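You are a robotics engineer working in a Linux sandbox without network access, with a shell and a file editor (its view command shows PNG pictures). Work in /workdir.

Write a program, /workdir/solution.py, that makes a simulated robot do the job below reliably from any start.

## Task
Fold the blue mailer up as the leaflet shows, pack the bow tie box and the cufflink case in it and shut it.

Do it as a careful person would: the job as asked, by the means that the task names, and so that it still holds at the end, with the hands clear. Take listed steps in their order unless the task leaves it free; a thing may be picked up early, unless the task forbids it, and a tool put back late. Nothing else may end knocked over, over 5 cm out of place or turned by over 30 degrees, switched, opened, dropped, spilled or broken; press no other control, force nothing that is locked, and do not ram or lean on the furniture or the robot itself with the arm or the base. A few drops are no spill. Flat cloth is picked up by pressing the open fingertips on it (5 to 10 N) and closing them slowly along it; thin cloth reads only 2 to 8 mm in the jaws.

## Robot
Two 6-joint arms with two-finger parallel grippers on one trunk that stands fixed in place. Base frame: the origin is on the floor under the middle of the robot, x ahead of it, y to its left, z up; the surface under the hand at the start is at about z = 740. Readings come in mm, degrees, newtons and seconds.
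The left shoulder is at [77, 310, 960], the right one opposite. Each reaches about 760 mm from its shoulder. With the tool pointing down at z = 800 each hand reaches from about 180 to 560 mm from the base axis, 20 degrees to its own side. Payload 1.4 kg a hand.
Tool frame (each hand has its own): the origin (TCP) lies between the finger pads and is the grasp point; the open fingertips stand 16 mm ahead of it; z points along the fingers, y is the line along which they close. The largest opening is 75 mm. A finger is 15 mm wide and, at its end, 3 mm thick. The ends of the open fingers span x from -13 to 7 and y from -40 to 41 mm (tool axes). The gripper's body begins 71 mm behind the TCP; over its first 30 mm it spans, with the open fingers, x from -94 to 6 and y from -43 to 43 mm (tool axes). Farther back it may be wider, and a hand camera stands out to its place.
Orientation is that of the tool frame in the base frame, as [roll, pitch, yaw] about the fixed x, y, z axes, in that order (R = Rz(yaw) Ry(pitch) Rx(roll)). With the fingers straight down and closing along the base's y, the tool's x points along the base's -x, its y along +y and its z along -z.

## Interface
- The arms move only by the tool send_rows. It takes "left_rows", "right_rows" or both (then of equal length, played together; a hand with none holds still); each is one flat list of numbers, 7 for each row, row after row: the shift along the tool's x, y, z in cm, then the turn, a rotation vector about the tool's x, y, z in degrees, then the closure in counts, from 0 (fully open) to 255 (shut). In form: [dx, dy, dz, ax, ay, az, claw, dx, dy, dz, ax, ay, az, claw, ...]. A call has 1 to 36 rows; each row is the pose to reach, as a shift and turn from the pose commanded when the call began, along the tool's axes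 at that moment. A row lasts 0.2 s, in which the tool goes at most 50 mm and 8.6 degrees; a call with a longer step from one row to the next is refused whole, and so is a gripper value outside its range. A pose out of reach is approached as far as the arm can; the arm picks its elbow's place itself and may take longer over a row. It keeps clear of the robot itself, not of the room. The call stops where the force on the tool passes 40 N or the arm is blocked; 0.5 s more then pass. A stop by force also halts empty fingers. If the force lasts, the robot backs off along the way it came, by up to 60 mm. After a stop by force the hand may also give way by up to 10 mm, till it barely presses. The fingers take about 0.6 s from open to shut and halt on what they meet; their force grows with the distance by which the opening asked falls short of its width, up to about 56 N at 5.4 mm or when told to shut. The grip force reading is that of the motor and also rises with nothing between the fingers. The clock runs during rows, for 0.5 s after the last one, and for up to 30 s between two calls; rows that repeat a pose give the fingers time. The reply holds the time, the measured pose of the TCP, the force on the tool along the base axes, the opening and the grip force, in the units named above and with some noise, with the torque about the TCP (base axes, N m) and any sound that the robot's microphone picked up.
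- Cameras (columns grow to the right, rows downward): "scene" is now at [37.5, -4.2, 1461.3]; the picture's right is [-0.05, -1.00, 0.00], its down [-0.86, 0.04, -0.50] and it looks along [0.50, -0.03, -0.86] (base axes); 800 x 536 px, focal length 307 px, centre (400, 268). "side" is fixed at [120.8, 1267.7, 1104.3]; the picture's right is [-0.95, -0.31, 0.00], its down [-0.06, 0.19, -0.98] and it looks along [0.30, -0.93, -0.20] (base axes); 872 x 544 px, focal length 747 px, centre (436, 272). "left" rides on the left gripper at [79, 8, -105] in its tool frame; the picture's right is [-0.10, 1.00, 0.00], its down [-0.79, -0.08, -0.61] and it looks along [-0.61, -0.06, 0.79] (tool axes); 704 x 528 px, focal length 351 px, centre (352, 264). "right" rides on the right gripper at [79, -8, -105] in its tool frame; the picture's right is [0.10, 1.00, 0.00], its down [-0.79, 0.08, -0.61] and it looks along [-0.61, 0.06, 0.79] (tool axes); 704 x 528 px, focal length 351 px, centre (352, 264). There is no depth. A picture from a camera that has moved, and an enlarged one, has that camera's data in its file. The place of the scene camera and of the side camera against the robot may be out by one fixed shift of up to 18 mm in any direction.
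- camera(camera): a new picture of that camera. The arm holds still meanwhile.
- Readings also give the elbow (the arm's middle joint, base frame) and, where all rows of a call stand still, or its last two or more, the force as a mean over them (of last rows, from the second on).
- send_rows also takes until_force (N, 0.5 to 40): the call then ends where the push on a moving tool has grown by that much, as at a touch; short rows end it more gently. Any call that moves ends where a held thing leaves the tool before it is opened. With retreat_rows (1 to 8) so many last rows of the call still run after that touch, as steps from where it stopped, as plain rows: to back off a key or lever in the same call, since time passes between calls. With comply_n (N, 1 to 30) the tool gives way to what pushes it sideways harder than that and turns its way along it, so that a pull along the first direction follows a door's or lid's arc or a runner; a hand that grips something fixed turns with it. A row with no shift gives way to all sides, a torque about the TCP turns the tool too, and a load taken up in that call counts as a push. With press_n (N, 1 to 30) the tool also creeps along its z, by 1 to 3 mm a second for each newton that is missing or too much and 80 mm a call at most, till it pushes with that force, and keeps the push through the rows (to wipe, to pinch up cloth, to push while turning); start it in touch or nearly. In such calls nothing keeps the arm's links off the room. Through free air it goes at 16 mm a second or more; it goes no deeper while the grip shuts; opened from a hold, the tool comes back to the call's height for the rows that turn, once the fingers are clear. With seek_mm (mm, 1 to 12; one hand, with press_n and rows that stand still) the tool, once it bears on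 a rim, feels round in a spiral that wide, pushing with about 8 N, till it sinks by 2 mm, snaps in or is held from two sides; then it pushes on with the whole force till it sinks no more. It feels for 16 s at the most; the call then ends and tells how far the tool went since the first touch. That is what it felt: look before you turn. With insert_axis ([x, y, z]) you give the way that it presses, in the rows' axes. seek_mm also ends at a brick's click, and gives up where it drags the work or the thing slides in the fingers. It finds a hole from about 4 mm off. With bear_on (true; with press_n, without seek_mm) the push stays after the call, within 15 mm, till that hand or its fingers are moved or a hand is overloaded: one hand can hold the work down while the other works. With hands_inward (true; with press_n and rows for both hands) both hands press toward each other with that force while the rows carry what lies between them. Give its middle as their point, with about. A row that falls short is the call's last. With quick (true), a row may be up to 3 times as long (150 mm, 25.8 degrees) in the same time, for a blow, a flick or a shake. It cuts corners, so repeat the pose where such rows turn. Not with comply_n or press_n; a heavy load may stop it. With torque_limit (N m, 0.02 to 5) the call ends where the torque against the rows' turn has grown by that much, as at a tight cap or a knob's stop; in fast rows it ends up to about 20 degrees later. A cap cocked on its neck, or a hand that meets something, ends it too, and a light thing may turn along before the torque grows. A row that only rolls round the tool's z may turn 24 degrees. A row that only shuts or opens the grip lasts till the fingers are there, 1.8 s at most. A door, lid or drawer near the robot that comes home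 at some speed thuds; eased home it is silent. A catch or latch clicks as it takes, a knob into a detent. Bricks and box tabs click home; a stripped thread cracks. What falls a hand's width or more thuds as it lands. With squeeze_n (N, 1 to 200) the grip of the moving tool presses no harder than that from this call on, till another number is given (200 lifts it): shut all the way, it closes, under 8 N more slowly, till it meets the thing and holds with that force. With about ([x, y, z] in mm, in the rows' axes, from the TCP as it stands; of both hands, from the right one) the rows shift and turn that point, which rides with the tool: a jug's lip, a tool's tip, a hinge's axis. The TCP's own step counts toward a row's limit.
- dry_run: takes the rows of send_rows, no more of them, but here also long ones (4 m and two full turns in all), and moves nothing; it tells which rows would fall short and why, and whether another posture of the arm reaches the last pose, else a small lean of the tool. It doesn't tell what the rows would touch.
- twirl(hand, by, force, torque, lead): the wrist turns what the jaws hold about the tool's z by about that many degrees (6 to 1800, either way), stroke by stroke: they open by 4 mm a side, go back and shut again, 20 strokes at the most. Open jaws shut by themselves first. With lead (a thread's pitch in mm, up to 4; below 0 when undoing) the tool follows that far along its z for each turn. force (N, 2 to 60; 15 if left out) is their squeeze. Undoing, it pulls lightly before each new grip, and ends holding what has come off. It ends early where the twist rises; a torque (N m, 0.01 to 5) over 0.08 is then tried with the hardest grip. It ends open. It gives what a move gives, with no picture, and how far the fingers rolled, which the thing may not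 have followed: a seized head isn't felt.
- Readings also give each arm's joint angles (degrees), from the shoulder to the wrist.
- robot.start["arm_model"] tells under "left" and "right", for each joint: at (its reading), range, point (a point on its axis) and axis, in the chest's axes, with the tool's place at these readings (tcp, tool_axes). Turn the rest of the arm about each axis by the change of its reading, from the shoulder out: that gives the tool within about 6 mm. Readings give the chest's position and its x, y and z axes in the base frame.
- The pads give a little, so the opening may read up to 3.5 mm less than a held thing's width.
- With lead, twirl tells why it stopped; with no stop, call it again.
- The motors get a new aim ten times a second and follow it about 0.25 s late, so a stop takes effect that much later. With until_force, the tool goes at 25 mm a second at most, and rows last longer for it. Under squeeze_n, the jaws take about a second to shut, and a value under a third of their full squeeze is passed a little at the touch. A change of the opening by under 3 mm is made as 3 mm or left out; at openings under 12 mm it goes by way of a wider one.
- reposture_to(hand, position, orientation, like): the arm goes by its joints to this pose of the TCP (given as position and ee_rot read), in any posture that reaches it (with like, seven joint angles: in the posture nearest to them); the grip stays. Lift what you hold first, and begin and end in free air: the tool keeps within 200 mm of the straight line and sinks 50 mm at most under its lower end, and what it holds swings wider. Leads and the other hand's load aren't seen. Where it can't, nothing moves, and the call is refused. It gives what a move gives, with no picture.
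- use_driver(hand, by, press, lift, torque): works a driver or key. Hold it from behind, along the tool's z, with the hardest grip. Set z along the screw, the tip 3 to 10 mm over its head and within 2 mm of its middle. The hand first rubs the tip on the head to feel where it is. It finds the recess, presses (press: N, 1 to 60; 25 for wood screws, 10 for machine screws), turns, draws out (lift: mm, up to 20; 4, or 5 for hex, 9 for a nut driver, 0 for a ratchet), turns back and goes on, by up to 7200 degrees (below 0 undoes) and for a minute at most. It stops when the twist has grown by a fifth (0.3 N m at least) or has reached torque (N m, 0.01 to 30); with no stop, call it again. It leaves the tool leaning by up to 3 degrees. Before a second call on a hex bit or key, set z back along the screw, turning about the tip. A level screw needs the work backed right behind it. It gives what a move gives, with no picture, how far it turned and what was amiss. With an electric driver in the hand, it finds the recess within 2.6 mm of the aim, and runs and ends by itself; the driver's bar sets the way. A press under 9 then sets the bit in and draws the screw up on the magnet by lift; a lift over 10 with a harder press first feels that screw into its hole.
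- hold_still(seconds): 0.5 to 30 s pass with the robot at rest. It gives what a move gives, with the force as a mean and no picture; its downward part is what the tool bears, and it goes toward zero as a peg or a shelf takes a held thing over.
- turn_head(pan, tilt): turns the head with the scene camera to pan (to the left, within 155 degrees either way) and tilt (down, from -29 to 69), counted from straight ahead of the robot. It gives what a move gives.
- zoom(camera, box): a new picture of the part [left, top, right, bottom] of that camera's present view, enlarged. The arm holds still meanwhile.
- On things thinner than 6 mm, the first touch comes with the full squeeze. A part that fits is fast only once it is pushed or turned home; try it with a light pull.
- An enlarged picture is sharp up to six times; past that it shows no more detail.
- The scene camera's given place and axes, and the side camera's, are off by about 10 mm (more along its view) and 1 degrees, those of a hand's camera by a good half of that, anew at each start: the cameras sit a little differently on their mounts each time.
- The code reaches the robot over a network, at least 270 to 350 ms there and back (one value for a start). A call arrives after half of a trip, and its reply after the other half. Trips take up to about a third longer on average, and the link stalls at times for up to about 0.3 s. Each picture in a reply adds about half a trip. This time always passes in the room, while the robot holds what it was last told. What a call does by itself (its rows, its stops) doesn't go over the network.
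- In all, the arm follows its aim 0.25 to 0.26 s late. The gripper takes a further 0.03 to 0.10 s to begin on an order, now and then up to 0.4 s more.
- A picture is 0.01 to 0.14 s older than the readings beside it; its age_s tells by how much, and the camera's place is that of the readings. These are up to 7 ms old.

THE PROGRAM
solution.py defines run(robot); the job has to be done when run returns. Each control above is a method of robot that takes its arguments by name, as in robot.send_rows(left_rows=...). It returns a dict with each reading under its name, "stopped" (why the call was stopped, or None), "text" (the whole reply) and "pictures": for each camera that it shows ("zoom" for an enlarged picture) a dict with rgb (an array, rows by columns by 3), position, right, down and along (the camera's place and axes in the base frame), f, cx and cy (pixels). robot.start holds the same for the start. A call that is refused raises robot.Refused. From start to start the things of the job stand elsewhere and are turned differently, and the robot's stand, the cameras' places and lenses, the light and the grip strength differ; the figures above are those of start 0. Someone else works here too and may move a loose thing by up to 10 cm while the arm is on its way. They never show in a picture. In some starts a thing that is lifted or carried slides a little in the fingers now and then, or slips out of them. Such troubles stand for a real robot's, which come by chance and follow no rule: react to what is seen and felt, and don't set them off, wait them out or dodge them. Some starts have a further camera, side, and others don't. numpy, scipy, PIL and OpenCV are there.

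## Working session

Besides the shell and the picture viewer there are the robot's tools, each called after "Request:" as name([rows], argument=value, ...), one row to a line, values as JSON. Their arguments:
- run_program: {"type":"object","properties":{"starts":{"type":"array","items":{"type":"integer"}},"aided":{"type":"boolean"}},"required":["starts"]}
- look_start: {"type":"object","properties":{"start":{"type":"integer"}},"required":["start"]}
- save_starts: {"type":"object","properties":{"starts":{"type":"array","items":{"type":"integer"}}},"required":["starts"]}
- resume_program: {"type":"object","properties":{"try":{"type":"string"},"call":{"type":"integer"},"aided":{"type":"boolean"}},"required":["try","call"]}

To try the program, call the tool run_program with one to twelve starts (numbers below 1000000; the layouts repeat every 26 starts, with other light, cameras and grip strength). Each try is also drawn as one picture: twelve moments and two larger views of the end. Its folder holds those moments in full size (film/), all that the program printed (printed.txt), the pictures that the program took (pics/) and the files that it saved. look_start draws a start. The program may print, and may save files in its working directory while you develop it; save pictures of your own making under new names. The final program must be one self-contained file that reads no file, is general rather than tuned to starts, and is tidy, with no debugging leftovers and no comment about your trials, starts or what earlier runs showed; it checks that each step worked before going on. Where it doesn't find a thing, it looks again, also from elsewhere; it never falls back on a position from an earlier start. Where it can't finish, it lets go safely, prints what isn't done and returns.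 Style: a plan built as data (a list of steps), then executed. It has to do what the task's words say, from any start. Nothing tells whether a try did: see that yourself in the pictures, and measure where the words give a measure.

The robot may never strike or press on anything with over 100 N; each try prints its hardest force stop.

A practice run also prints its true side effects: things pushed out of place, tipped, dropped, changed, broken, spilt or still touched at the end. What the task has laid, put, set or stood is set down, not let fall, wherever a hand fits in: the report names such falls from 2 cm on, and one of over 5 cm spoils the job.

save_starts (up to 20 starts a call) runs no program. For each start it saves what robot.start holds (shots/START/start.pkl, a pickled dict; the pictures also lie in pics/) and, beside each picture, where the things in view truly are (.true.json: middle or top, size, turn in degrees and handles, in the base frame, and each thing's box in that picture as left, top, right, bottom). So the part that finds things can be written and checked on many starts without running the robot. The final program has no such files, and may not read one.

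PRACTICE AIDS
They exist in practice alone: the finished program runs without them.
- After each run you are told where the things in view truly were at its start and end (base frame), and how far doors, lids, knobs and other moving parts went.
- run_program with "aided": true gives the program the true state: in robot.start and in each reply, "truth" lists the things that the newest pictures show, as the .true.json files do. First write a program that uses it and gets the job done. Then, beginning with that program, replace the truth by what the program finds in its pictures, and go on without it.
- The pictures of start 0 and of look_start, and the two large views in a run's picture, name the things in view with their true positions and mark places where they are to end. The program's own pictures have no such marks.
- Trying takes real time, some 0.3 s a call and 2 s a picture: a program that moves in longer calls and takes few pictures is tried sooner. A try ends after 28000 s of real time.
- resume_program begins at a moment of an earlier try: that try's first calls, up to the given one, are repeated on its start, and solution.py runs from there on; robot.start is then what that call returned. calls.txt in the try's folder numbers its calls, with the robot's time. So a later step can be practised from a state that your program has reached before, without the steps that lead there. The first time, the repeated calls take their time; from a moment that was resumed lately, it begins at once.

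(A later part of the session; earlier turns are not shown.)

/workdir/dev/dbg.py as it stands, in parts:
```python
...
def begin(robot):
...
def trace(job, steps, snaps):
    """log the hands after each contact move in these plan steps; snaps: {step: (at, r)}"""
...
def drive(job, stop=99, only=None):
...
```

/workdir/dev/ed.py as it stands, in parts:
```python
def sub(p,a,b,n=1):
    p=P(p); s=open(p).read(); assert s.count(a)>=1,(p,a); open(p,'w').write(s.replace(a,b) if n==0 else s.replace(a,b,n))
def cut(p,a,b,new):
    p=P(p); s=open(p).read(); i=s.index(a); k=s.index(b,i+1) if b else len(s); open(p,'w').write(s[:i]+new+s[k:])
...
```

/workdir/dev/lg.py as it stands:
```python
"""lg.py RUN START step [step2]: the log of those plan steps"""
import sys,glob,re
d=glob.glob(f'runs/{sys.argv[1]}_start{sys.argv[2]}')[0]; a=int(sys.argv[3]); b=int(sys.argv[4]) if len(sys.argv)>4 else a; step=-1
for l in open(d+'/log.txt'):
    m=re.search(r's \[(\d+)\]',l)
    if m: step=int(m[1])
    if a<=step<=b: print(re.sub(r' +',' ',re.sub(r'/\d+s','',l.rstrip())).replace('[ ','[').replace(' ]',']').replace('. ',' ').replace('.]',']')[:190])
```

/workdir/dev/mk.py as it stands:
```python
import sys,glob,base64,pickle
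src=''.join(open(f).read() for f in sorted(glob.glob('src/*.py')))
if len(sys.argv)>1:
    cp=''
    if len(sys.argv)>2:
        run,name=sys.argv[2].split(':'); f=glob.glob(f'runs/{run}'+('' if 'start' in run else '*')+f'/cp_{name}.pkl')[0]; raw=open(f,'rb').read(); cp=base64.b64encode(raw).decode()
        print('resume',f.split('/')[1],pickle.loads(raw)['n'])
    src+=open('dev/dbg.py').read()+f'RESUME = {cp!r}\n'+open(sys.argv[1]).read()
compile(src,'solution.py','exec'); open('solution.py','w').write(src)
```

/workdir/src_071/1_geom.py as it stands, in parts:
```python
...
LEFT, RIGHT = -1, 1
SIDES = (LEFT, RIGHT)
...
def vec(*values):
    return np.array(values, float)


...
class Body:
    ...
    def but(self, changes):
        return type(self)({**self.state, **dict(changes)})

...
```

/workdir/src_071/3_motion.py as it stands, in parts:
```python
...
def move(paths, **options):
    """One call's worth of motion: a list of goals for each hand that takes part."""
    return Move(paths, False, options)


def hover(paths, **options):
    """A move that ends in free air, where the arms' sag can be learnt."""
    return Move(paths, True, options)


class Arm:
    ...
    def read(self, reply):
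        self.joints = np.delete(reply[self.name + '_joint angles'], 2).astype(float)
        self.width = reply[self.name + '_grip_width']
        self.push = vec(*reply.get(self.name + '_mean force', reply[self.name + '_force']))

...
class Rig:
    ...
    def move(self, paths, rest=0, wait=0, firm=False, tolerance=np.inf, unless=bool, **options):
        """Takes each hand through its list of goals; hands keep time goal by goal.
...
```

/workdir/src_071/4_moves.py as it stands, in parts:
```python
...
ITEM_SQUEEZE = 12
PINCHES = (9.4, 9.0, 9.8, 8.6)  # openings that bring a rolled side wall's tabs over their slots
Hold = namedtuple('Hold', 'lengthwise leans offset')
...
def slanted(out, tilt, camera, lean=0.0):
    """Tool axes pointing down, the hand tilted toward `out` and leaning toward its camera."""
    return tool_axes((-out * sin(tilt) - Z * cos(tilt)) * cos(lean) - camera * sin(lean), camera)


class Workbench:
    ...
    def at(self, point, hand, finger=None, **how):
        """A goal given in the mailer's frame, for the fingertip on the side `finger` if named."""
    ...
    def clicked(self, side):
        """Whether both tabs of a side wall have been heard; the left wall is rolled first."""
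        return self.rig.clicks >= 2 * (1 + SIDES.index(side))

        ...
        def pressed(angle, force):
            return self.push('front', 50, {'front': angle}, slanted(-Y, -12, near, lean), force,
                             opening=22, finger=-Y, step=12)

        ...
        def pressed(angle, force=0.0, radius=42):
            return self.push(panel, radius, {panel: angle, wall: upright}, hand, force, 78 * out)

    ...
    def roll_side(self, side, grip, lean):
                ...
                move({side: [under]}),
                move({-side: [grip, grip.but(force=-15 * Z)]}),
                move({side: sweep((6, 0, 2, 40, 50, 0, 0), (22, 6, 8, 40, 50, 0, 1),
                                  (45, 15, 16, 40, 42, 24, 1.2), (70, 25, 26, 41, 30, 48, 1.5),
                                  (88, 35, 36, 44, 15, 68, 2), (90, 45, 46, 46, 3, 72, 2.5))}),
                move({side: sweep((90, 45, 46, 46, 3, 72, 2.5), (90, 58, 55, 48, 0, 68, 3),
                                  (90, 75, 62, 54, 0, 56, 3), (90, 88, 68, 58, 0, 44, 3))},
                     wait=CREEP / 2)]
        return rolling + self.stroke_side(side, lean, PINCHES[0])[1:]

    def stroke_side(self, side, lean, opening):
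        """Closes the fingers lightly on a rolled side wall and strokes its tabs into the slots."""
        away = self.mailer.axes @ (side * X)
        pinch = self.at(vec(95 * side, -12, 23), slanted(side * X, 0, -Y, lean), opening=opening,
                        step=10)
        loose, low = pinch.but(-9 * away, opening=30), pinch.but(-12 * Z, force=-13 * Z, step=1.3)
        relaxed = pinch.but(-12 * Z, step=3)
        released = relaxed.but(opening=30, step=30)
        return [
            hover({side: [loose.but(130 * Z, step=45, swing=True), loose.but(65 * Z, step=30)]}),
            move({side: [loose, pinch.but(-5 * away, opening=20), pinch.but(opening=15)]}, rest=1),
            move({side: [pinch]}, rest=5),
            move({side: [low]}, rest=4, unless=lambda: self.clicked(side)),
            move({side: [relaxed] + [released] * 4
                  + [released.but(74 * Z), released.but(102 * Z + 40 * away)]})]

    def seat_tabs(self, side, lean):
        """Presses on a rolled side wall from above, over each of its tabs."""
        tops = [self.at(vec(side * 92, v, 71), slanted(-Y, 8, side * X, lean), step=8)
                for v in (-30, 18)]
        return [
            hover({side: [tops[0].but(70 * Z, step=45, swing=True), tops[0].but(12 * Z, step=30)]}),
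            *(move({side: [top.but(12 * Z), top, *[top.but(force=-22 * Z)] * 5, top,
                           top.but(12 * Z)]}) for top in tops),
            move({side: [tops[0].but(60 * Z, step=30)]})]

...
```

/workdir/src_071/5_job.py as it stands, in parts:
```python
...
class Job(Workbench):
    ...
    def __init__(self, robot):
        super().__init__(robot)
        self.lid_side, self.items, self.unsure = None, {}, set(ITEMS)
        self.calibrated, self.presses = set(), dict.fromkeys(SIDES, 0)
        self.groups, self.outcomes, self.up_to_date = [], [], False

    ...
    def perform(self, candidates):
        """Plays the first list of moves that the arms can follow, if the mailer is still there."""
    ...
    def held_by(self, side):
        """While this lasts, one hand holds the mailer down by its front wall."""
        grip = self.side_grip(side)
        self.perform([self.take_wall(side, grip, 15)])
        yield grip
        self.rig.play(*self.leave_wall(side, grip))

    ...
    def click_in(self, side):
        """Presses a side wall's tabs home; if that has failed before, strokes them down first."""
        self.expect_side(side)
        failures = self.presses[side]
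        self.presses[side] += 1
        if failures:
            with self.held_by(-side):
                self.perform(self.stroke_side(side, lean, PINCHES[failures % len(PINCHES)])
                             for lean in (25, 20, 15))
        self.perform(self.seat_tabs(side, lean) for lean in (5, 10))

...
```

```bash
cd /workdir && python3 dev/lg.py 072 123 15 16; for s in 126 106 108 109 114; do echo "--- $s"; python3 dev/lg.py 072 $s 13 16 | grep -E "w(9|1[0-6]|8)\.|heard|\[1|stopped|PRINT"; done
```

```text
212 [15] roll the right side wall in
216  l[-52.7 -62.2 32.9] F[-1 -2 19] w2.3 F=88 B=88 M[437 2 742] y-90 t1
220  l[-55.3 -60.4 38.3] F[1 1 -1] w2.0 F=88 B=88 M[437 3 750] y-91 t5
221  r[218.3 -8.9 8.3] F[3 2 -2] w0.0 F=88 B=88 M[438 5 750] y-90 t5
222  l[-55.9 -63.6 33.2] F[-6 -3 17] w2.0 ri=4 F=88 rt=4 ro=7 B=88 M[437 7 742] y-90 t0
223  r[88.5 -10.4 70.5] F[4 -4 1] w72.2 rt=80 ri=12 ro=90 F=88 M[437 7 742] y-90 t0
225  r[91.6 -9.8 15.5] F[-2 0 3] w44.5 ro=89 ri=63 rt=98 F=88 B=88 M[437 7 742] y-90 t0
226 !! stopped in row 4 (right hand): the held thing left the tool; the commanded pose is now the measured one
228  r[92.2 -9.2 19.3] F[-4 4 -5] w13.7 ro=90 ri=104 rt=71 F=88 B=88 M[437 5 742] y-90 t0
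229  r[93.1 -9.6 19.5] F[-3 4 0] w10.1 ro=90 ri=110 rt=69 F=88 B=88 M[437 5 742] y-90 t1
230  r[93.6 -12.4 4.5] F[-0 0 10] w10.5 ro=90 ri=110 rt=69 F=88 B=88 M[437 5 741] y-90 t0
231  r[133.8 -9.8 114.3] F[-4 4 -1] w30.4 F=88 rt=69 ro=90 ri=110 M[437 5 742] y-90 t0
232  l[-70.8 -61.5 113.8] F[1 2 -2] w40.2 rt=69 ro=90 ri=110 F=88 M[437 5 741] y-90 t0
236 see 0.86 [438.3 -3.2 269.4] err [1.3 -8.2 -0.6] t0 B=88/? ro=90/90 rt!82/69 lt!82/94
236 [16] click the right tabs home
240  r[91.8 -32.4 78.6] F[-1 1 -3] w0.0 rt=70 ri=109 ro=90 M[437 5 741] y-90 t0
241  r[93.9 17.5 80.8] F[-0 -2 -3] w0.0 rt=70 ri=109 ro=90 M[437 5 741] y-90 t0
242  r[92.2 -29.4 128.6] F[-1 3 -1] w0.0 rt=70 ri=109 ro=90 M[437 5 741] y-90 t0
244 see 0.85 [438.2 -2.8 269.4] err [1.2 -7.8 -0.6] t0 B=87/? ro=90/? rt!82/70 lt!82/94
248  l[-51.2 -63.7 32.1] F[-2 -3 19] w2.0 ri=109 rt=69 M[436 5 742] y-90 t1
252  r[91.4 -7.6 67.7] F[1 -8 25] w14.8 rt=69 ri=110 ro=90 M[439 6 741] y-88 t0
253  r[93.3 -7.6 67.8] F[1 -8 24] w9.8 rt=69 ri=110 ro=90 M[439 7 741] y-88 t0
254 !! stopped in row 8 (right hand): the force on the tool passed its limit at 42 N (the readings are from after the stop); the commanded pose is now the measured one
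254 PRINT click the right tabs home: a move was stopped in row 8 (right hand): the force on the tool passed its limit at 42 N (the readings are from after the stop); the commanded pose is no
255  l[-74.9 -63.4 143.3] F[0 -0 -2] w22.2 rt=70 ri=109 ro=90 M[439 7 741] y-88 t0
256  r[94.6 -32.6 173.7] F[1 1 -2] w29.6 rt=70 M[439 1 741] y-87 t0
257  l[-482 -180.1 179.2] F[0 -1 -3] w22.2 rt=70 ri=109 ro=90 M[439 1 741] y-87 t0
259  r[481.2 -175.1 170.7] F[2 4 -0] w29.6 rt=70 ro=90 M[439 1 741] y-87 t0
262 see 0.85 [439.6 -7.3 272.2] err [0.6 -8.3 -0.8] t0 B=87/? ro=90/90 rt!82/70 lt!82/94
266  l[-51.2 -63.9 32.6] F[-1 1 18] w2.0 ri=109 rt=70 M[438 0 742] y-87 t0
270  r[94.1 -10.3 27.8] F[-2 2 3] w15.2 ri=100 ro=90 rt=73 M[438 0 742] y-87 t0
271 !! stopped in row 2 (right hand): the held thing left the tool; the commanded pose is now the measured one
273  r[96.4 -10.1 27.8] F[-1 1 1] w9.4 ri=108 ro=90 rt=72 M[438 0 742] y-87 t0
274 !! heard: click, click
274  r[96.7 -11.9 4.1] F[-0 0 12] w9.4 ro=90 ri=100 rt=81 M[438 0 741] y-87 t0
275  r[135.9 -11.3 112.6] F[-2 5 0] w30.4 rt=81 ro=90 ri=98 M[438 0 743] y-87 t1
276  l[-69.2 -62.7 114.4] F[-0 -1 -4] w40.2 rt=81 ro=90 ri=98 M[438 0 741] y-87 t0
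280  r[91.8 -29.7 81.4] F[-2 3 -2] w0.0 rt=85 ri=94 ro=90 M[438 0 741] y-87 t0
281  r[92.8 16.9 80] F[1 -2 -2] w0.0 rt=85 ri=94 ro=90 M[438 0 741] y-87 t0
282  r[91 -30 129.8] F[-4 7 0] w0.0 rt=85 ri=94 ro=90 M[438 0 741] y-87 t0
286 see 0.87 [440.7 -7.2 272.3] err [2.7 -7.2 -0.7] t0 B=89/? ro=90/90 lt!82/94
286 DONE
--- 126
175 [13] roll the left side wall in
194  l[-92 -9.7 21.4] F[3 5 0] w15.2 li=100 lo=89 lt=73 F=87 B=90 M[453 -7 742] y-91 t0
195 !! stopped in row 2 (left hand): the held thing left the tool; the commanded pose is now the measured one
197  l[-94 -9.9 21.6] F[2 2 -3] w9.2 lo=90 li=109 lt=71 F=87 B=90 M[453 -7 742] y-91 t0
198 !! heard: click, click
198  l[-94.8 -12 5.3] F[1 -1 12] w9.4 lo=90 li=100 lt=80 F=87 B=90 M[453 -6 741] y-91 t0
204 [14] click the left tabs home
204 [15] roll the right side wall in
218 !! stopped in row 4 (right hand): the held thing left the tool; the commanded pose is now the measured one
220  r[88.6 -11 20.2] F[-4 4 -3] w14.8 ro=90 ri=101 rt=72 F=89 B=90 M[449 -1 742] y-90 t0
221 !! stopped in row 2 (right hand): the held thing left the tool; the commanded pose is now the measured one
223  r[91.6 -11.7 19.9] F[-4 4 -3] w9.2 ro=90 ri=110 rt=70 F=89 M[449 -2 742] y-90 t0
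224 !! heard: click, click
224  r[91.4 -12.6 10.2] F[-1 -1 15] w9.4 ro=90 ri=100 rt=80 F=88 B=90 M[449 -2 741] y-90 t0
225  r[132.6 -9.1 114] F[-3 4 0] w30.4 F=89 rt=81 ro=90 ri=99 M[449 -2 742] y-90 t0
230 [16] click the right tabs home
--- 106
200 [13] roll the left side wall in
209  l[-178.7 79.1 67] F[1 -4 1] w0.0 F=87 B=90 M[456 3 742] y-89 t0
219 !! stopped in row 4 (left hand): the held thing left the tool; the commanded pose is now the measured one
221  l[-90.4 -9.2 20.6] F[3 1 -2] w14.0 lo=90 li=103 lt=71 F=88 B=89 M[456 -1 742] y-89 t0
222 !! stopped in row 3 (left hand): the held thing left the tool; the commanded pose is now the measured one
224  l[-92.8 -9.1 21] F[3 4 -4] w9.2 lo=90 li=108 lt=72 F=88 B=89 M[456 -1 742] y-89 t0
225 !! heard: click, click
225  l[-93.7 -11.3 5.8] F[2 0 12] w9.2 lo=90 li=100 lt=81 F=88 B=89 M[456 -1 741] y-89 t0
231 [14] click the left tabs home
231 [15] roll the right side wall in
245 !! stopped in row 4 (right hand): the held thing left the tool; the commanded pose is now the measured one
247  r[92.3 -11.8 18.1] F[-4 3 -4] w14.4 ro=90 ri=103 rt=71 F=88 B=89 M[456 3 742] y-89 t0
248 !! stopped in row 2 (right hand): the held thing left the tool; the commanded pose is now the measured one
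250  r[94.7 -12.5 17.7] F[-1 0 -3] w9.6 ro=90 ri=106 rt=74 F=88 B=89 M[456 3 742] y-89 t0
251 !! heard: click, click
251  r[95.6 -15.1 4.3] F[1 -3 13] w9.6 ro=90 ri=99 rt=81 F=88 B=89 M[456 3 741] y-89 t0
252  r[134.9 -12 111.8] F[-3 4 -2] w29.6 F=88 rt=81 ro=90 ri=98 M[456 3 742] y-89 t0
257 [16] click the right tabs home
--- 108
167 [13] roll the left side wall in
186 !! stopped in row 4 (left hand): the held thing left the tool; the commanded pose is now the measured one
187 !! heard: click, click
188  l[-94.6 -12.1 22.7] F[4 3 -2] w15.2 lo=90 li=99 lt=80 F=87 B=91 M[442 3 742] y-88 t0
189  l[-94.8 -12 22.7] F[2 1 -2] w13.0 lo=90 li=97 lt=82 F=87 B=91 M[442 3 742] y-88 t0
189  l[-94.8 -12 22.7] F[2 1 -2] w13.0 lo=90 li=97 lt=82 F=87 B=91 M[442 3 742] y-88 t0
195 [14] click the left tabs home
195 [15] roll the right side wall in
203  r[86.9 63.8 45.6] F[1 8 -3] w0.0 F=91 B=91 M[442 3 745] y-88 t3
204  r[180.2 78 64.7] F[-3 -9 2] w0.0 F=90 B=91 M[442 3 744] y-88 t3
214  r[91.8 -10.4 18.9] F[-3 4 -4] w15.4 ro=90 ri=101 rt=72 F=89 B=91 M[442 7 742] y-88 t1
215 !! heard: click, click
215 !! stopped in row 2 (right hand): the held thing left the tool; the commanded pose is now the measured one
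217  r[95.4 -11.7 20.1] F[-2 2 -2] w9.0 ro=90 ri=97 rt=84 F=89 B=91 M[442 5 743] y-88 t2
217  r[95.4 -11.7 20.1] F[-2 2 -2] w9.0 ro=90 ri=97 rt=84 F=89 B=91 M[442 5 743] y-88 t2
218  r[134 -9.9 113.8] F[-1 1 -1] w29.7 F=89 rt=84 ro=90 ri=95 M[442 5 743] y-88 t2
223 [16] click the right tabs home
--- 109
171 [13] roll the left side wall in
190 !! stopped in row 4 (left hand): the held thing left the tool; the commanded pose is now the measured one
192  l[-92.9 -9.4 22.7] F[2 3 -2] w15.7 lo=90 li=105 lt=70 F=88 B=91 M[438 -9 741] y-91 t0
193  l[-94.2 -12 23] F[2 3 -2] w9.8 lo=90 li=101 lt=79 F=88 B=91 M[438 -9 742] y-91 t0
194 !! heard: click, click
194  l[-95.4 -17.3 3.4] F[1 -0 12] w9.8 lo=90 li=99 lt=81 F=88 B=91 M[438 -9 741] y-91 t0
196  r[69.8 -60.9 115.2] F[1 -5 -2] w40.2 lt=82 lo=90 li=98 F=88 M[438 -8 741] y-91 t0
200 [14] click the left tabs home
200 [15] roll the right side wall in
214 !! stopped in row 4 (right hand): the held thing left the tool; the commanded pose is now the measured one
216  r[89.7 -8.7 21.2] F[-2 1 -2] w15.0 ro=90 ri=101 rt=72 F=89 B=91 M[436 -4 742] y-90 t1
217 !! stopped in row 2 (right hand): the held thing left the tool; the commanded pose is now the measured one
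219  r[94.2 -10.4 20.9] F[-3 3 -3] w9.4 ro=90 ri=102 rt=78 F=89 M[436 -7 743] y-90 t1
220 !! heard: click, click
220  r[95.6 -12.2 4.9] F[0 -1 12] w9.5 ro=90 ri=100 rt=81 F=88 B=90 M[436 -7 741] y-90 t0
221  r[134.6 -9 113.6] F[-2 3 0] w29.5 F=89 rt=81 ro=90 ri=99 M[436 -7 742] y-90 t1
222  l[-69.7 -63.1 112] F[1 1 -3] w40.2 rt=81 ro=90 ri=99 F=89 M[436 -7 741] y-90 t0
226 [16] click the right tabs home
--- 114
179 [13] roll the left side wall in
198 !! stopped in row 4 (left hand): the held thing left the tool; the commanded pose is now the measured one
200  l[-92.4 -10.7 19] F[4 3 -3] w15.9 lo=90 li=106 lt=70 F=87 B=91 M[435 -1 742] y-89 t0
201  l[-93.4 -12 20.6] F[2 1 -2] w10.2 lo=90 li=102 lt=78 F=87 B=91 M[435 0 742] y-88 t0
202 !! heard: click, click
202  l[-94.5 -17.8 4.8] F[-0 -1 14] w9.9 lo=90 li=98 lt=82 F=87 B=91 M[435 0 741] y-88 t0
208 [14] click the left tabs home
208 [15] roll the right side wall in
216  r[87.9 62.5 45.6] F[1 8 -3] w0.0 F=90 B=91 M[434 2 744] y-88 t3
217  r[182.2 76.2 63.6] F[-4 -9 2] w0.0 F=90 B=91 M[434 2 744] y-88 t3
227 !! stopped in row 4 (right hand): the held thing left the tool; the commanded pose is now the measured one
229  r[93.5 -13.4 19.6] F[-4 6 -3] w15.3 ro=90 ri=107 rt=70 F=89 B=91 M[432 5 742] y-88 t0
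230  r[93.7 -13.3 19.6] F[-2 3 -0] w9.9 ro=90 ri=110 rt=69 F=89 B=91 M[432 5 742] y-88 t0
231 !! heard: click, click
231 !! stopped in row 11 (right hand): the held thing left the tool; the commanded pose is now the measured one
233  r[95.6 -14.9 5.3] F[0 -2 14] w9.6 ro=90 ri=100 rt=81 F=88 B=91 M[432 5 741] y-88 t0
234  r[133.8 -11.4 110.9] F[-4 5 1] w30.6 F=89 rt=81 ro=90 ri=98 M[432 5 742] y-88 t0
235  l[-70.5 -64 112.8] F[1 0 -2] w40.2 rt=81 ro=90 ri=98 F=89 M[432 5 741] y-88 t0
239 see 0.82 [442 4.3 -87.9] err [10 -0.7 0.1] t0 B=87/? ro=89/?
239 [16] click the right tabs home
```

```bash
cd /workdir && cat dev/ed.py && cat > /tmp/e.py <<'E'
exec(open('dev/ed.py').read())
sub(4, "PINCHES = (9.4, 9.0, 9.8, 8.6)", "PINCHES = (9.1, 8.6, 9.4, 8.2)")
sub(4, "self.stroke_side(side, lean, PINCHES[0])[1:]", "self.stroke_side(side, lean)[2:]")
cut(4, "    def stroke_side(self", "    def seat_tabs(self", '''    def stroke_side(self, side, lean):
        """Closes the fingers lightly on a rolled side wall and strokes it down, until its tabs
        are heard in their slots."""
        def stroke(opening):
            shut = low.but(opening=opening)
            return [move({side: path}, rest=rest, unless=lambda: self.clicked(side))
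                    for path, rest in (([pinch.but(opening=opening)], 5),
                                       ([shut.but(force=-13 * Z, step=1.3)], 4),
                                       ([shut, low, low, low, pinch], 1))]

        away = self.mailer.axes @ (side * X)
        pinch = self.at(vec(95 * side, -12, 23), slanted(side * X, 0, -Y, lean), opening=15,
                        step=10)
        wide, low = pinch.but(-5 * away, opening=48), pinch.but(-12 * Z, step=3)
        released = low.but(opening=30, step=30)
        return [
            hover({side: [wide.but(130 * Z, step=45, swing=True), wide.but(65 * Z, step=30)]}),
            move({side: [wide]}, tolerance=18),
            move({side: [pinch.but(-9 * away, opening=30), pinch.but(-5 * away, opening=20),
                         pinch]}, rest=1),
            *itertools.chain(*map(stroke, PINCHES)),
            move({side: [low] + [released] * 4
                  + [released.but(74 * Z), released.but(102 * Z + 40 * away)]})]

''')
sub(5, '''        failures = self.presses[side]
        self.presses[side] += 1
        if failures:
            with self.held_by(-side):
                self.perform(self.stroke_side(side, lean, PINCHES[failures % len(PINCHES)])
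                             for lean in (25, 20, 15))
''', '''        if side in self.pressed:
            with self.held_by(-side):
                self.perform(self.stroke_side(side, lean) for lean in (25, 20, 15))
        self.pressed.add(side)
''')
sub(5, "self.calibrated, self.presses = set(), dict.fromkeys(SIDES, 0)", "self.calibrated, self.pressed = set(), set()")
E
python3 /tmp/e.py && grep -n "def stroke_side" -A 26 src/4_moves.py | head -40; grep -n "presses" src/*.py
```

```text
def sub(p,a,b,n=1):
    p=P(p); s=open(p).read(); assert s.count(a)>=1,(p,a); open(p,'w').write(s.replace(a,b) if n==0 else s.replace(a,b,n))
def cut(p,a,b,new):
    p=P(p); s=open(p).read(); i=s.index(a); k=s.index(b,i+1) if b else len(s); open(p,'w').write(s[:i]+new+s[k:])
def P(p):
    import glob
    return glob.glob(f'src/{p}_*.py')[0] if isinstance(p,int) else p
318:    def stroke_side(self, side, lean):
319-        """Closes the fingers lightly on a rolled side wall and strokes it down, until its tabs
320-        are heard in their slots."""
321-        def stroke(opening):
322-            shut = low.but(opening=opening)
323-            return [move({side: path}, rest=rest, unless=lambda: self.clicked(side))
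324-                    for path, rest in (([pinch.but(opening=opening)], 5),
325-                                       ([shut.but(force=-13 * Z, step=1.3)], 4),
326-                                       ([shut, low, low, low, pinch], 1))]
327-
328-        away = self.mailer.axes @ (side * X)
329-        pinch = self.at(vec(95 * side, -12, 23), slanted(side * X, 0, -Y, lean), opening=15,
330-                        step=10)
331-        wide, low = pinch.but(-5 * away, opening=48), pinch.but(-12 * Z, step=3)
332-        released = low.but(opening=30, step=30)
333-        return [
334-            hover({side: [wide.but(130 * Z, step=45, swing=True), wide.but(65 * Z, step=30)]}),
335-            move({side: [wide]}, tolerance=18),
336-            move({side: [pinch.but(-9 * away, opening=30), pinch.but(-5 * away, opening=20),
337-                         pinch]}, rest=1),
338-            *itertools.chain(*map(stroke, PINCHES)),
339-            move({side: [low] + [released] * 4
340-                  + [released.but(74 * Z), released.but(102 * Z + 40 * away)]})]
341-
342-    def seat_tabs(self, side, lean):
343-        """Presses on a rolled side wall from above, over each of its tabs."""
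344-        tops = [self.at(vec(side * 92, v, 71), slanted(-Y, 8, side * X, lean), step=8)
src/4_moves.py:79:        """The goals of a fingertip that presses on the blank along a track, if the arm can."""
src/4_moves.py:143:        """Lifts the lid by its tuck flap, then presses the back wall far over and waits."""
src/4_moves.py:167:        """Swings the front wall up by its faces, then presses it far over and waits.
src/4_moves.py:269:        """Rolls a side wall up over the ears, pinches it and presses its tabs home.
src/4_moves.py:376:        """One hand leaves its wing and presses the lid further down by the tuck flap."""
src/4_moves.py:446:        """Guides the tuck flap in behind the front wall and presses the lid down."""
```

```bash
cd /workdir && cat > dev/x.py <<'E'
def run(robot):
    j=begin(robot); j.pressed.add(RIGHT); j.groups=[('back',),(('outer',RIGHT),)]; trace(j,range(10,22),{}); drive(j,17)
E
python3 dev/mk.py dev/x.py 072_start123:16
```

```text
resume 072_start123 236
```

Request:
resume_program(try="072_start123", call=236, aided=true)

```text
start 123: the program ran to its end; ended at 627 s after 25 calls; force stops 0; side effects: none; picture: runs/073_start123/film.png
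truly, at the start (base frame, mm): blue mailer middle [511.0, 108.0, 741.0], turned 140.0 degrees; bow tie box middle [606.0, 332.0, 749.0], turned 113.0 degrees; blue mailer inside top [509.0, 105.0, 743.0], turned 140.0 degrees; cufflink case middle [457.0, -252.0, 751.0], turned -84.0 degrees; blue mailer tuck flap middle [339.0, -100.0, 741.0], turned to -0.0 degrees (shut 90.0, open 0.0); blue mailer right lid wing middle [308.0, 38.0, 741.0], turned to 0.0 degrees (shut 90.0, open 0.0); blue mailer lid middle [395.0, -33.0, 741.0], turned to -0.0 degrees (shut 90.0, open 0.0); blue mailer right back ear middle [360.0, 115.0, 741.0], turned to 0.0 degrees (shut 90.0, open 0.0); blue mailer back wall middle [452.0, 37.0, 741.0], turned to -0.0 degrees (shut 90.0, open 0.0); blue mailer left lid wing middle [481.0, -105.0, 741.0], turned to 0.0 degrees (shut 90.0, open 0.0); blue mailer left back ear middle [547.0, -39.0, 741.0], turned to 0.0 degrees (shut 90.0, open 0.0); blue mailer right outer wall middle [410.0, 192.0, 741.0], turned to -0.0 degrees (shut 90.0, open 0.0); blue mailer right wall top middle [381.0, 216.0, 741.0], turned to 0.0 degrees (shut 90.0, open 0.0); blue mailer right inner wall middle [353.0, 239.0, 741.0], turned to 0.0 degrees (shut 90.0, open 0.0); blue mailer left outer wall middle [613.0, 24.0, 741.0], turned to -0.0 degrees (shut 90.0, open 0.0); blue mailer right front ear middle [476.0, 256.0, 741.0], turned to -0.0 degrees (shut 90.0, open 0.0)
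truly, at the end (base frame, mm): blue mailer middle [436.0, 5.0, 741.0], turned -90.0 degrees; bow tie box middle [378.0, 480.0, 749.0], turned -90.0 degrees; blue mailer inside top [440.0, 5.0, 743.0], turned -90.0 degrees; cufflink case middle [388.0, -460.0, 751.0], turned -90.0 degrees; blue mailer right front ear middle [403.0, -91.0, 774.0], turned to 89.5 degrees (shut 90.0, open 0.0); blue mailer right wall top middle [436.0, -90.0, 809.0], turned to 85.3 degrees (shut 90.0, open 0.0); blue mailer left front ear middle [402.0, 100.0, 774.0], turned to 89.5 degrees (shut 90.0, open 0.0); blue mailer right lid wing middle [498.0, -107.0, 866.0], turned to 0.5 degrees (shut 90.0, open 0.0); blue mailer left wall top middle [435.0, 100.0, 808.0], turned to 93.7 degrees (shut 90.0, open 0.0); blue mailer left lid wing middle [497.0, 117.0, 866.0], turned to -0.0 degrees (shut 90.0, open 0.0); blue mailer right outer wall middle [436.0, -94.0, 775.0], turned to 89.6 degrees (shut 90.0, open 0.0)
truly, parts that move: blue mailer tuck flap turns from 90 (shut) to 0 (open) degrees: -0 at the start, -0 to 17.9 on the way, 15.9 at the end; blue mailer right lid wing turns from 90 (shut) to 0 (open) degrees: 0 at the start, 0 to 0.5 on the way, 0.5 at the end; blue mailer lid turns from 90 (shut) to 0 (open) degrees: -0 at the start, -13 to 1.2 on the way, -0.5 at the end; blue mailer right back ear turns from 90 (shut) to 0 (open) degrees: 0 at the start, -39.8 to 151.8 on the way, 89.5 at the end; blue mailer back wall turns from 90 (shut) to 0 (open) degrees: -0 at the start, -0 to 149.8 on the way, 88.9 at the end; blue mailer left lid wing turns from 90 (shut) to 0 (open) degrees: 0 at the start, -0.1 to 0 on the way, -0 at the end; blue mailer left back ear turns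 from 90 (shut) to 0 (open) degrees: 0 at the start, -39.8 to 152.2 on the way, 89.5 at the end; blue mailer right outer wall turns from 90 (shut) to 0 (open) degrees: -0 at the start, -0.1 to 90.4 on the way, 89.6 at the end
```

```bash
cd /workdir; python3 dev/lg.py 073 123 16 16
```

```text
236 [16] click the right tabs home
240  l[-52.3 -64.3 30.9] F[-0 0 17] w2.0 ri=110 rt=69 M[436 5 742] y-90 t0
244  r[89.4 -13.6 22.9] F[-1 -0 1] w48.4 ri=109 ro=90 rt=69 M[436 5 742] y-90 t0
245  r[94.6 -10.7 23.1] F[-3 2 -1] w13.7 ri=105 ro=90 rt=70 M[436 5 742] y-90 t0
246 !! stopped in row 3 (right hand): the held thing left the tool; the commanded pose is now the measured one
248  r[96.8 -11.2 22.7] F[-3 3 -1] w9.4 ro=90 ri=109 rt=72 M[436 4 742] y-90 t0
249 !! heard: click, click
249  r[97.4 -14 4.3] F[-1 1 12] w9.4 ro=90 ri=100 rt=81 M[436 4 741] y-90 t0
249  r[97.4 -14 4.3] F[-1 1 12] w9.4 ro=90 ri=100 rt=81 M[436 4 741] y-90 t0
249  r[97.4 -14 4.3] F[-1 1 12] w9.4 ro=90 ri=100 rt=81 M[436 4 741] y-90 t0
249  r[97.4 -14 4.3] F[-1 1 12] w9.4 ro=90 ri=100 rt=81 M[436 4 741] y-90 t0
249  r[97.4 -14 4.3] F[-1 1 12] w9.4 ro=90 ri=100 rt=81 M[436 4 741] y-90 t0
249  r[97.4 -14 4.3] F[-1 1 12] w9.4 ro=90 ri=100 rt=81 M[436 4 741] y-90 t0
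249  r[97.4 -14 4.3] F[-1 1 12] w9.4 ro=90 ri=100 rt=81 M[436 4 741] y-90 t0
249  r[97.4 -14 4.3] F[-1 1 12] w9.4 ro=90 ri=100 rt=81 M[436 4 741] y-90 t0
249  r[97.4 -14 4.3] F[-1 1 12] w9.4 ro=90 ri=100 rt=81 M[436 4 741] y-90 t0
249  r[97.4 -14 4.3] F[-1 1 12] w9.4 ro=90 ri=100 rt=81 M[436 4 741] y-90 t0
249  r[97.4 -14 4.3] F[-1 1 12] w9.4 ro=90 ri=100 rt=81 M[436 4 741] y-90 t0
250  r[136.3 -10 113] F[-1 2 -1] w30.4 rt=81 ro=90 ri=99 M[436 4 742] y-90 t1
251  l[-70.8 -61.4 114.3] F[1 -0 -2] w40.2 rt=81 ro=90 ri=99 M[435 4 741] y-90 t0
255  r[92.8 -30.5 81.3] F[1 -1 -3] w0.0 rt=85 ri=94 ro=90 M[435 4 741] y-90 t0
256  r[94 18.1 80.1] F[0 -0 -2] w0.0 rt=85 ri=94 ro=90 M[436 5 741] y-90 t0
257  r[92.1 -29.6 129.5] F[-3 6 1] w0.0 rt=85 ri=94 ro=90 M[436 5 741] y-90 t0
261 see 0.86 [437.9 -3.1 269.7] err [1.9 -8.1 -0.3] t0 B=89/? ro=90/90 lt!82/94
261 DONE
```

```bash
cd /workdir && awk 'length>100' src/*.py; python3 dev/mk.py && grep -c "Spy" solution.py; cp solution.py solution_074.py; rm -rf src_074; cp -r src src_074
```

```text
0
```

Request:
run_program(starts=[128,129,130,131,132,133,134,135,136,137,138,140], aided=false)

```text
start 128: the program ran to its end; ended at 816 s after 325 calls; force stops 1, the hardest at 40 N; side effects: none; picture: runs/074_start128/film.png
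truly, at the start (base frame, mm): blue mailer middle [423.0, 53.0, 741.0], turned -34.0 degrees; bow tie box middle [315.0, 457.0, 749.0], turned 155.0 degrees; blue mailer inside top [426.0, 56.0, 743.0], turned -34.0 degrees; cufflink case middle [309.0, -130.0, 751.0], turned 96.0 degrees; blue mailer left inner wall middle [254.0, 169.0, 741.0], turned to 0.0 degrees (shut 90.0, open 0.0); blue mailer left wall top middle [284.0, 149.0, 741.0], turned to 0.0 degrees (shut 90.0, open 0.0); blue mailer left outer wall middle [314.0, 128.0, 741.0], turned to -0.0 degrees (shut 90.0, open 0.0); blue mailer left back ear middle [375.0, 197.0, 741.0], turned to 0.0 degrees (shut 90.0, open 0.0); blue mailer left front ear middle [272.0, 47.0, 741.0], turned to -0.0 degrees (shut 90.0, open 0.0); blue mailer left lid wing middle [435.0, 268.0, 741.0], turned to 0.0 degrees (shut 90.0, open 0.0); blue mailer back wall middle [476.0, 130.0, 741.0], turned to -0.0 degrees (shut 90.0, open 0.0); blue mailer front wall middle [371.0, -23.0, 741.0], turned to 0.0 degrees (shut 90.0, open 0.0); blue mailer lid middle [527.0, 204.0, 741.0], turned to -0.0 degrees (shut 90.0, open 0.0); blue mailer tuck flap middle [577.0, 276.0, 741.0], turned to -0.0 degrees (shut 90.0, open 0.0); blue mailer right front ear middle [472.0, -91.0, 741.0], turned to -0.0 degrees (shut 90.0, open 0.0); blue mailer right back ear middle [575.0, 60.0, 741.0], turned to 0.0 degrees (shut 90.0, open 0.0)
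truly, at the end (base frame, mm): blue mailer middle [410.0, 0.0, 741.0], turned -89.0 degrees; bow tie box middle [442.0, 7.0, 752.0], turned 91.0 degrees; blue mailer inside top [414.0, 0.0, 743.0], turned -89.0 degrees; cufflink case middle [393.0, -14.0, 754.0], turned 90.0 degrees; blue mailer left wall top middle [409.0, 95.0, 809.0], turned to 83.0 degrees (shut 90.0, open 0.0); blue mailer left front ear middle [376.0, 95.0, 774.0], turned to 89.5 degrees (shut 90.0, open 0.0); blue mailer right wall top middle [411.0, -95.0, 809.0], turned to 80.8 degrees (shut 90.0, open 0.0); blue mailer right front ear middle [378.0, -96.0, 774.0], turned to 89.5 degrees (shut 90.0, open 0.0); blue mailer left outer wall middle [409.0, 98.0, 775.0], turned to 89.6 degrees (shut 90.0, open 0.0); blue mailer right outer wall middle [411.0, -99.0, 775.0], turned to 89.7 degrees (shut 90.0, open 0.0); blue mailer left inner wall middle [409.0, 91.0, 776.0], turned to 96.4 degrees (shut 90.0, open 0.0); blue mailer left lid wing middle [410.0, 87.0, 781.0], turned to 89.1 degrees (shut 90.0, open 0.0)
truly, parts that move: blue mailer left inner wall turns from 90 (shut) to 0 (open) degrees: 0 at the start, 0 to 99.3 on the way, 96.4 at the end; blue mailer left wall top turns from 90 (shut) to 0 (open) degrees: 0 at the start, 0 to 98.6 on the way, 83 at the end; blue mailer left outer wall turns from 90 (shut) to 0 (open) degrees: -0 at the start, -0 to 90.4 on the way, 89.6 at the end; blue mailer left back ear turns from 90 (shut) to 0 (open) degrees: 0 at the start, -52.9 to 148.2 on the way, 89.5 at the end; blue mailer left front ear turns from 90 (shut) to 0 (open) degrees: -0 at the start, -10.9 to 161.7 on the way, 89.5 at the end; blue mailer left lid wing turns from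 90 (shut) to 0 (open) degrees: 0 at the start, -0.4 to 89.9 on the way, 89.1 at the end; blue mailer back wall turns from 90 (shut) to 0 (open) degrees: -0 at the start, -0 to 153.3 on the way, 91 at the end; blue mailer front wall turns from 90 (shut) to 0 (open) degrees: 0 at the start, 0 to 141.5 on the way, 89.3 at the end
move the cufflink case out of the way: the cufflink case is not between the fingers
bend up the front wall: a move was stopped in row 12 (right hand): the force on the tool passed its limit at 40 N (the readings are from after the stop); the commanded pose is now the measured one
The mailer is folded, packed and shut.

start 129: the program ran to its end; ended at 875 s after 345 calls; force stops 1, the hardest at 46 N; side effects: none; picture: runs/074_start129/film.png
truly, at the start (base frame, mm): blue mailer middle [506.0, 49.0, 741.0], turned 2.0 degrees; bow tie box middle [539.0, 423.0, 749.0], turned -60.0 degrees; blue mailer inside top [506.0, 53.0, 743.0], turned 2.0 degrees; cufflink case middle [368.0, -342.0, 751.0], turned 36.0 degrees; blue mailer left lid wing middle [387.0, 228.0, 741.0], turned to 0.0 degrees (shut 90.0, open 0.0); blue mailer left back ear middle [381.0, 135.0, 741.0], turned to 0.0 degrees (shut 90.0, open 0.0); blue mailer left front ear middle [389.0, -47.0, 741.0], turned to -0.0 degrees (shut 90.0, open 0.0); blue mailer lid middle [498.0, 232.0, 741.0], turned to -0.0 degrees (shut 90.0, open 0.0); blue mailer left inner wall middle [301.0, 40.0, 741.0], turned to 0.0 degrees (shut 90.0, open 0.0); blue mailer left wall top middle [337.0, 42.0, 741.0], turned to 0.0 degrees (shut 90.0, open 0.0); blue mailer left outer wall middle [374.0, 43.0, 741.0], turned to -0.0 degrees (shut 90.0, open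 0.0); blue mailer back wall middle [502.0, 141.0, 741.0], turned to -0.0 degrees (shut 90.0, open 0.0); blue mailer tuck flap middle [495.0, 319.0, 741.0], turned to -0.0 degrees (shut 90.0, open 0.0); blue mailer front wall middle [510.0, -43.0, 741.0], turned to 0.0 degrees (shut 90.0, open 0.0); blue mailer right lid wing middle [610.0, 237.0, 741.0], turned to 0.0 degrees (shut 90.0, open 0.0); blue mailer right back ear middle [623.0, 145.0, 741.0], turned to 0.0 degrees (shut 90.0, open 0.0)
truly, at the end (base frame, mm): blue mailer middle [451.0, 7.0, 741.0], turned -85.0 degrees; bow tie box middle [482.0, 8.0, 752.0], turned -86.0 degrees; blue mailer inside top [455.0, 8.0, 743.0], turned -85.0 degrees; cufflink case middle [434.0, -3.0, 754.0], turned 94.0 degrees; blue mailer left wall top middle [443.0, 102.0, 809.0], turned to 80.4 degrees (shut 90.0, open 0.0); blue mailer left front ear middle [410.0, 99.0, 774.0], turned to 89.5 degrees (shut 90.0, open 0.0); blue mailer left outer wall middle [443.0, 105.0, 775.0], turned to 89.7 degrees (shut 90.0, open 0.0); blue mailer right front ear middle [426.0, -90.0, 774.0], turned to 89.5 degrees (shut 90.0, open 0.0); blue mailer left inner wall middle [443.0, 98.0, 777.0], turned to 98.9 degrees (shut 90.0, open 0.0)
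truly, parts that move: blue mailer left lid wing turns from 90 (shut) to 0 (open) degrees: 0 at the start, -0.5 to 89.7 on the way, 89.1 at the end; blue mailer left back ear turns from 90 (shut) to 0 (open) degrees: 0 at the start, -54.1 to 150.1 on the way, 89.5 at the end; blue mailer left front ear turns from 90 (shut) to 0 (open) degrees: -0 at the start, -10.1 to 161.8 on the way, 89.5 at the end; blue mailer lid turns from 90 (shut) to 0 (open) degrees: -0 at the start, -16.7 to 91.2 on the way, 91.2 at the end; blue mailer left inner wall turns from 90 (shut) to 0 (open) degrees: 0 at the start, 0 to 109.4 on the way, 98.9 at the end; blue mailer left wall top turns from 90 (shut) to 0 (open) degrees: 0 at the start, 0 to 98.4 on the way, 80.4 at the end; blue mailer left outer wall turns from 90 (shut) to 0 (open) degrees: -0 at the start, -0 to 90.4 on the way, 89.7 at the end; blue mailer back wall turns from 90 (shut) to 0 (open) degrees: -0 at the start, -0 to 153.8 on the way, 91.1 at the end
roll the left side wall in: a move was stopped in row 2 (left hand): the force on the tool passed its limit at 46 N (the readings are from after the stop); the commanded pose is now the measured one
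The mailer is folded, packed and shut.

start 130: the program ran to its end; ended at 805 s after 317 calls; force stops 0; side effects: none; picture: runs/074_start130/film.png
truly, at the start (base frame, mm): blue mailer middle [479.0, -92.0, 741.0], turned -23.0 degrees; bow tie box middle [473.0, 455.0, 749.0], turned -57.0 degrees; blue mailer inside top [481.0, -89.0, 743.0], turned -23.0 degrees; cufflink case middle [477.0, -418.0, 751.0], turned -136.0 degrees; blue mailer left front ear middle [332.0, -129.0, 741.0], turned to -0.0 degrees (shut 90.0, open 0.0); blue mailer left outer wall middle [358.0, -41.0, 741.0], turned to -0.0 degrees (shut 90.0, open 0.0); blue mailer left wall top middle [324.0, -26.0, 741.0], turned to -0.0 degrees (shut 90.0, open 0.0); blue mailer left inner wall middle [290.0, -12.0, 741.0], turned to -0.0 degrees (shut 90.0, open 0.0); blue mailer front wall middle [443.0, -177.0, 741.0], turned to 0.0 degrees (shut 90.0, open 0.0); blue mailer left back ear middle [403.0, 39.0, 741.0], turned to 0.0 degrees (shut 90.0, open 0.0); blue mailer back wall middle [515.0, -7.0, 741.0], turned to -0.0 degrees (shut 90.0, open 0.0); blue mailer right front ear middle [555.0, -224.0, 741.0], turned to -0.0 degrees (shut 90.0, open 0.0); blue mailer right outer wall middle [601.0, -144.0, 741.0], turned to -0.0 degrees (shut 90.0, open 0.0); blue mailer left lid wing middle [448.0, 120.0, 741.0], turned to 0.0 degrees (shut 90.0, open 0.0); blue mailer lid middle [551.0, 76.0, 741.0], turned to -0.0 degrees (shut 90.0, open 0.0); blue mailer right wall top middle [635.0, -158.0, 741.0], turned to 0.0 degrees (shut 90.0, open 0.0)
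truly, at the end (base frame, mm): blue mailer middle [466.0, 1.0, 741.0], turned -86.0 degrees; bow tie box middle [496.0, 15.0, 752.0], turned 94.0 degrees; cufflink case middle [447.0, -11.0, 754.0], turned -86.0 degrees; blue mailer left wall top middle [459.0, 96.0, 809.0], turned to 82.6 degrees (shut 90.0, open 0.0); blue mailer right front ear middle [440.0, -96.0, 774.0], turned to 89.5 degrees (shut 90.0, open 0.0); blue mailer left front ear middle [426.0, 94.0, 774.0], turned to 89.5 degrees (shut 90.0, open 0.0); blue mailer right wall top middle [473.0, -93.0, 809.0], turned to 80.4 degrees (shut 90.0, open 0.0)
truly, parts that move: blue mailer left front ear turns from 90 (shut) to 0 (open) degrees: -0 at the start, -6.8 to 161.7 on the way, 89.5 at the end; blue mailer left outer wall turns from 90 (shut) to 0 (open) degrees: -0 at the start, -0 to 90.4 on the way, 89.6 at the end; blue mailer left wall top turns from 90 (shut) to 0 (open) degrees: -0 at the start, -0.1 to 98.2 on the way, 82.6 at the end; blue mailer left inner wall turns from 90 (shut) to 0 (open) degrees: -0 at the start, -0 to 105.2 on the way, 96.8 at the end; blue mailer front wall turns from 90 (shut) to 0 (open) degrees: 0 at the start, 0 to 139.6 on the way, 89.3 at the end; blue mailer left back ear turns from 90 (shut) to 0 (open) degrees: 0 at the start, -39.4 to 153 on the way, 89.5 at the end; blue mailer back wall turns from 90 (shut) to 0 (open) degrees: -0 at the start, -0.1 to 149.7 on the way, 91 at the end; blue mailer right front ear turns from 90 (shut) to 0 (open) degrees: -0 at the start, -6.8 to 161.8 on the way, 89.5 at the end
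pack the cufflink case: the cufflink case is no longer where it was
The mailer is folded, packed and shut.

start 131: the program ran to its end; ended at 814 s after 305 calls; force stops 0; side effects: none; picture: runs/074_start131/film.png
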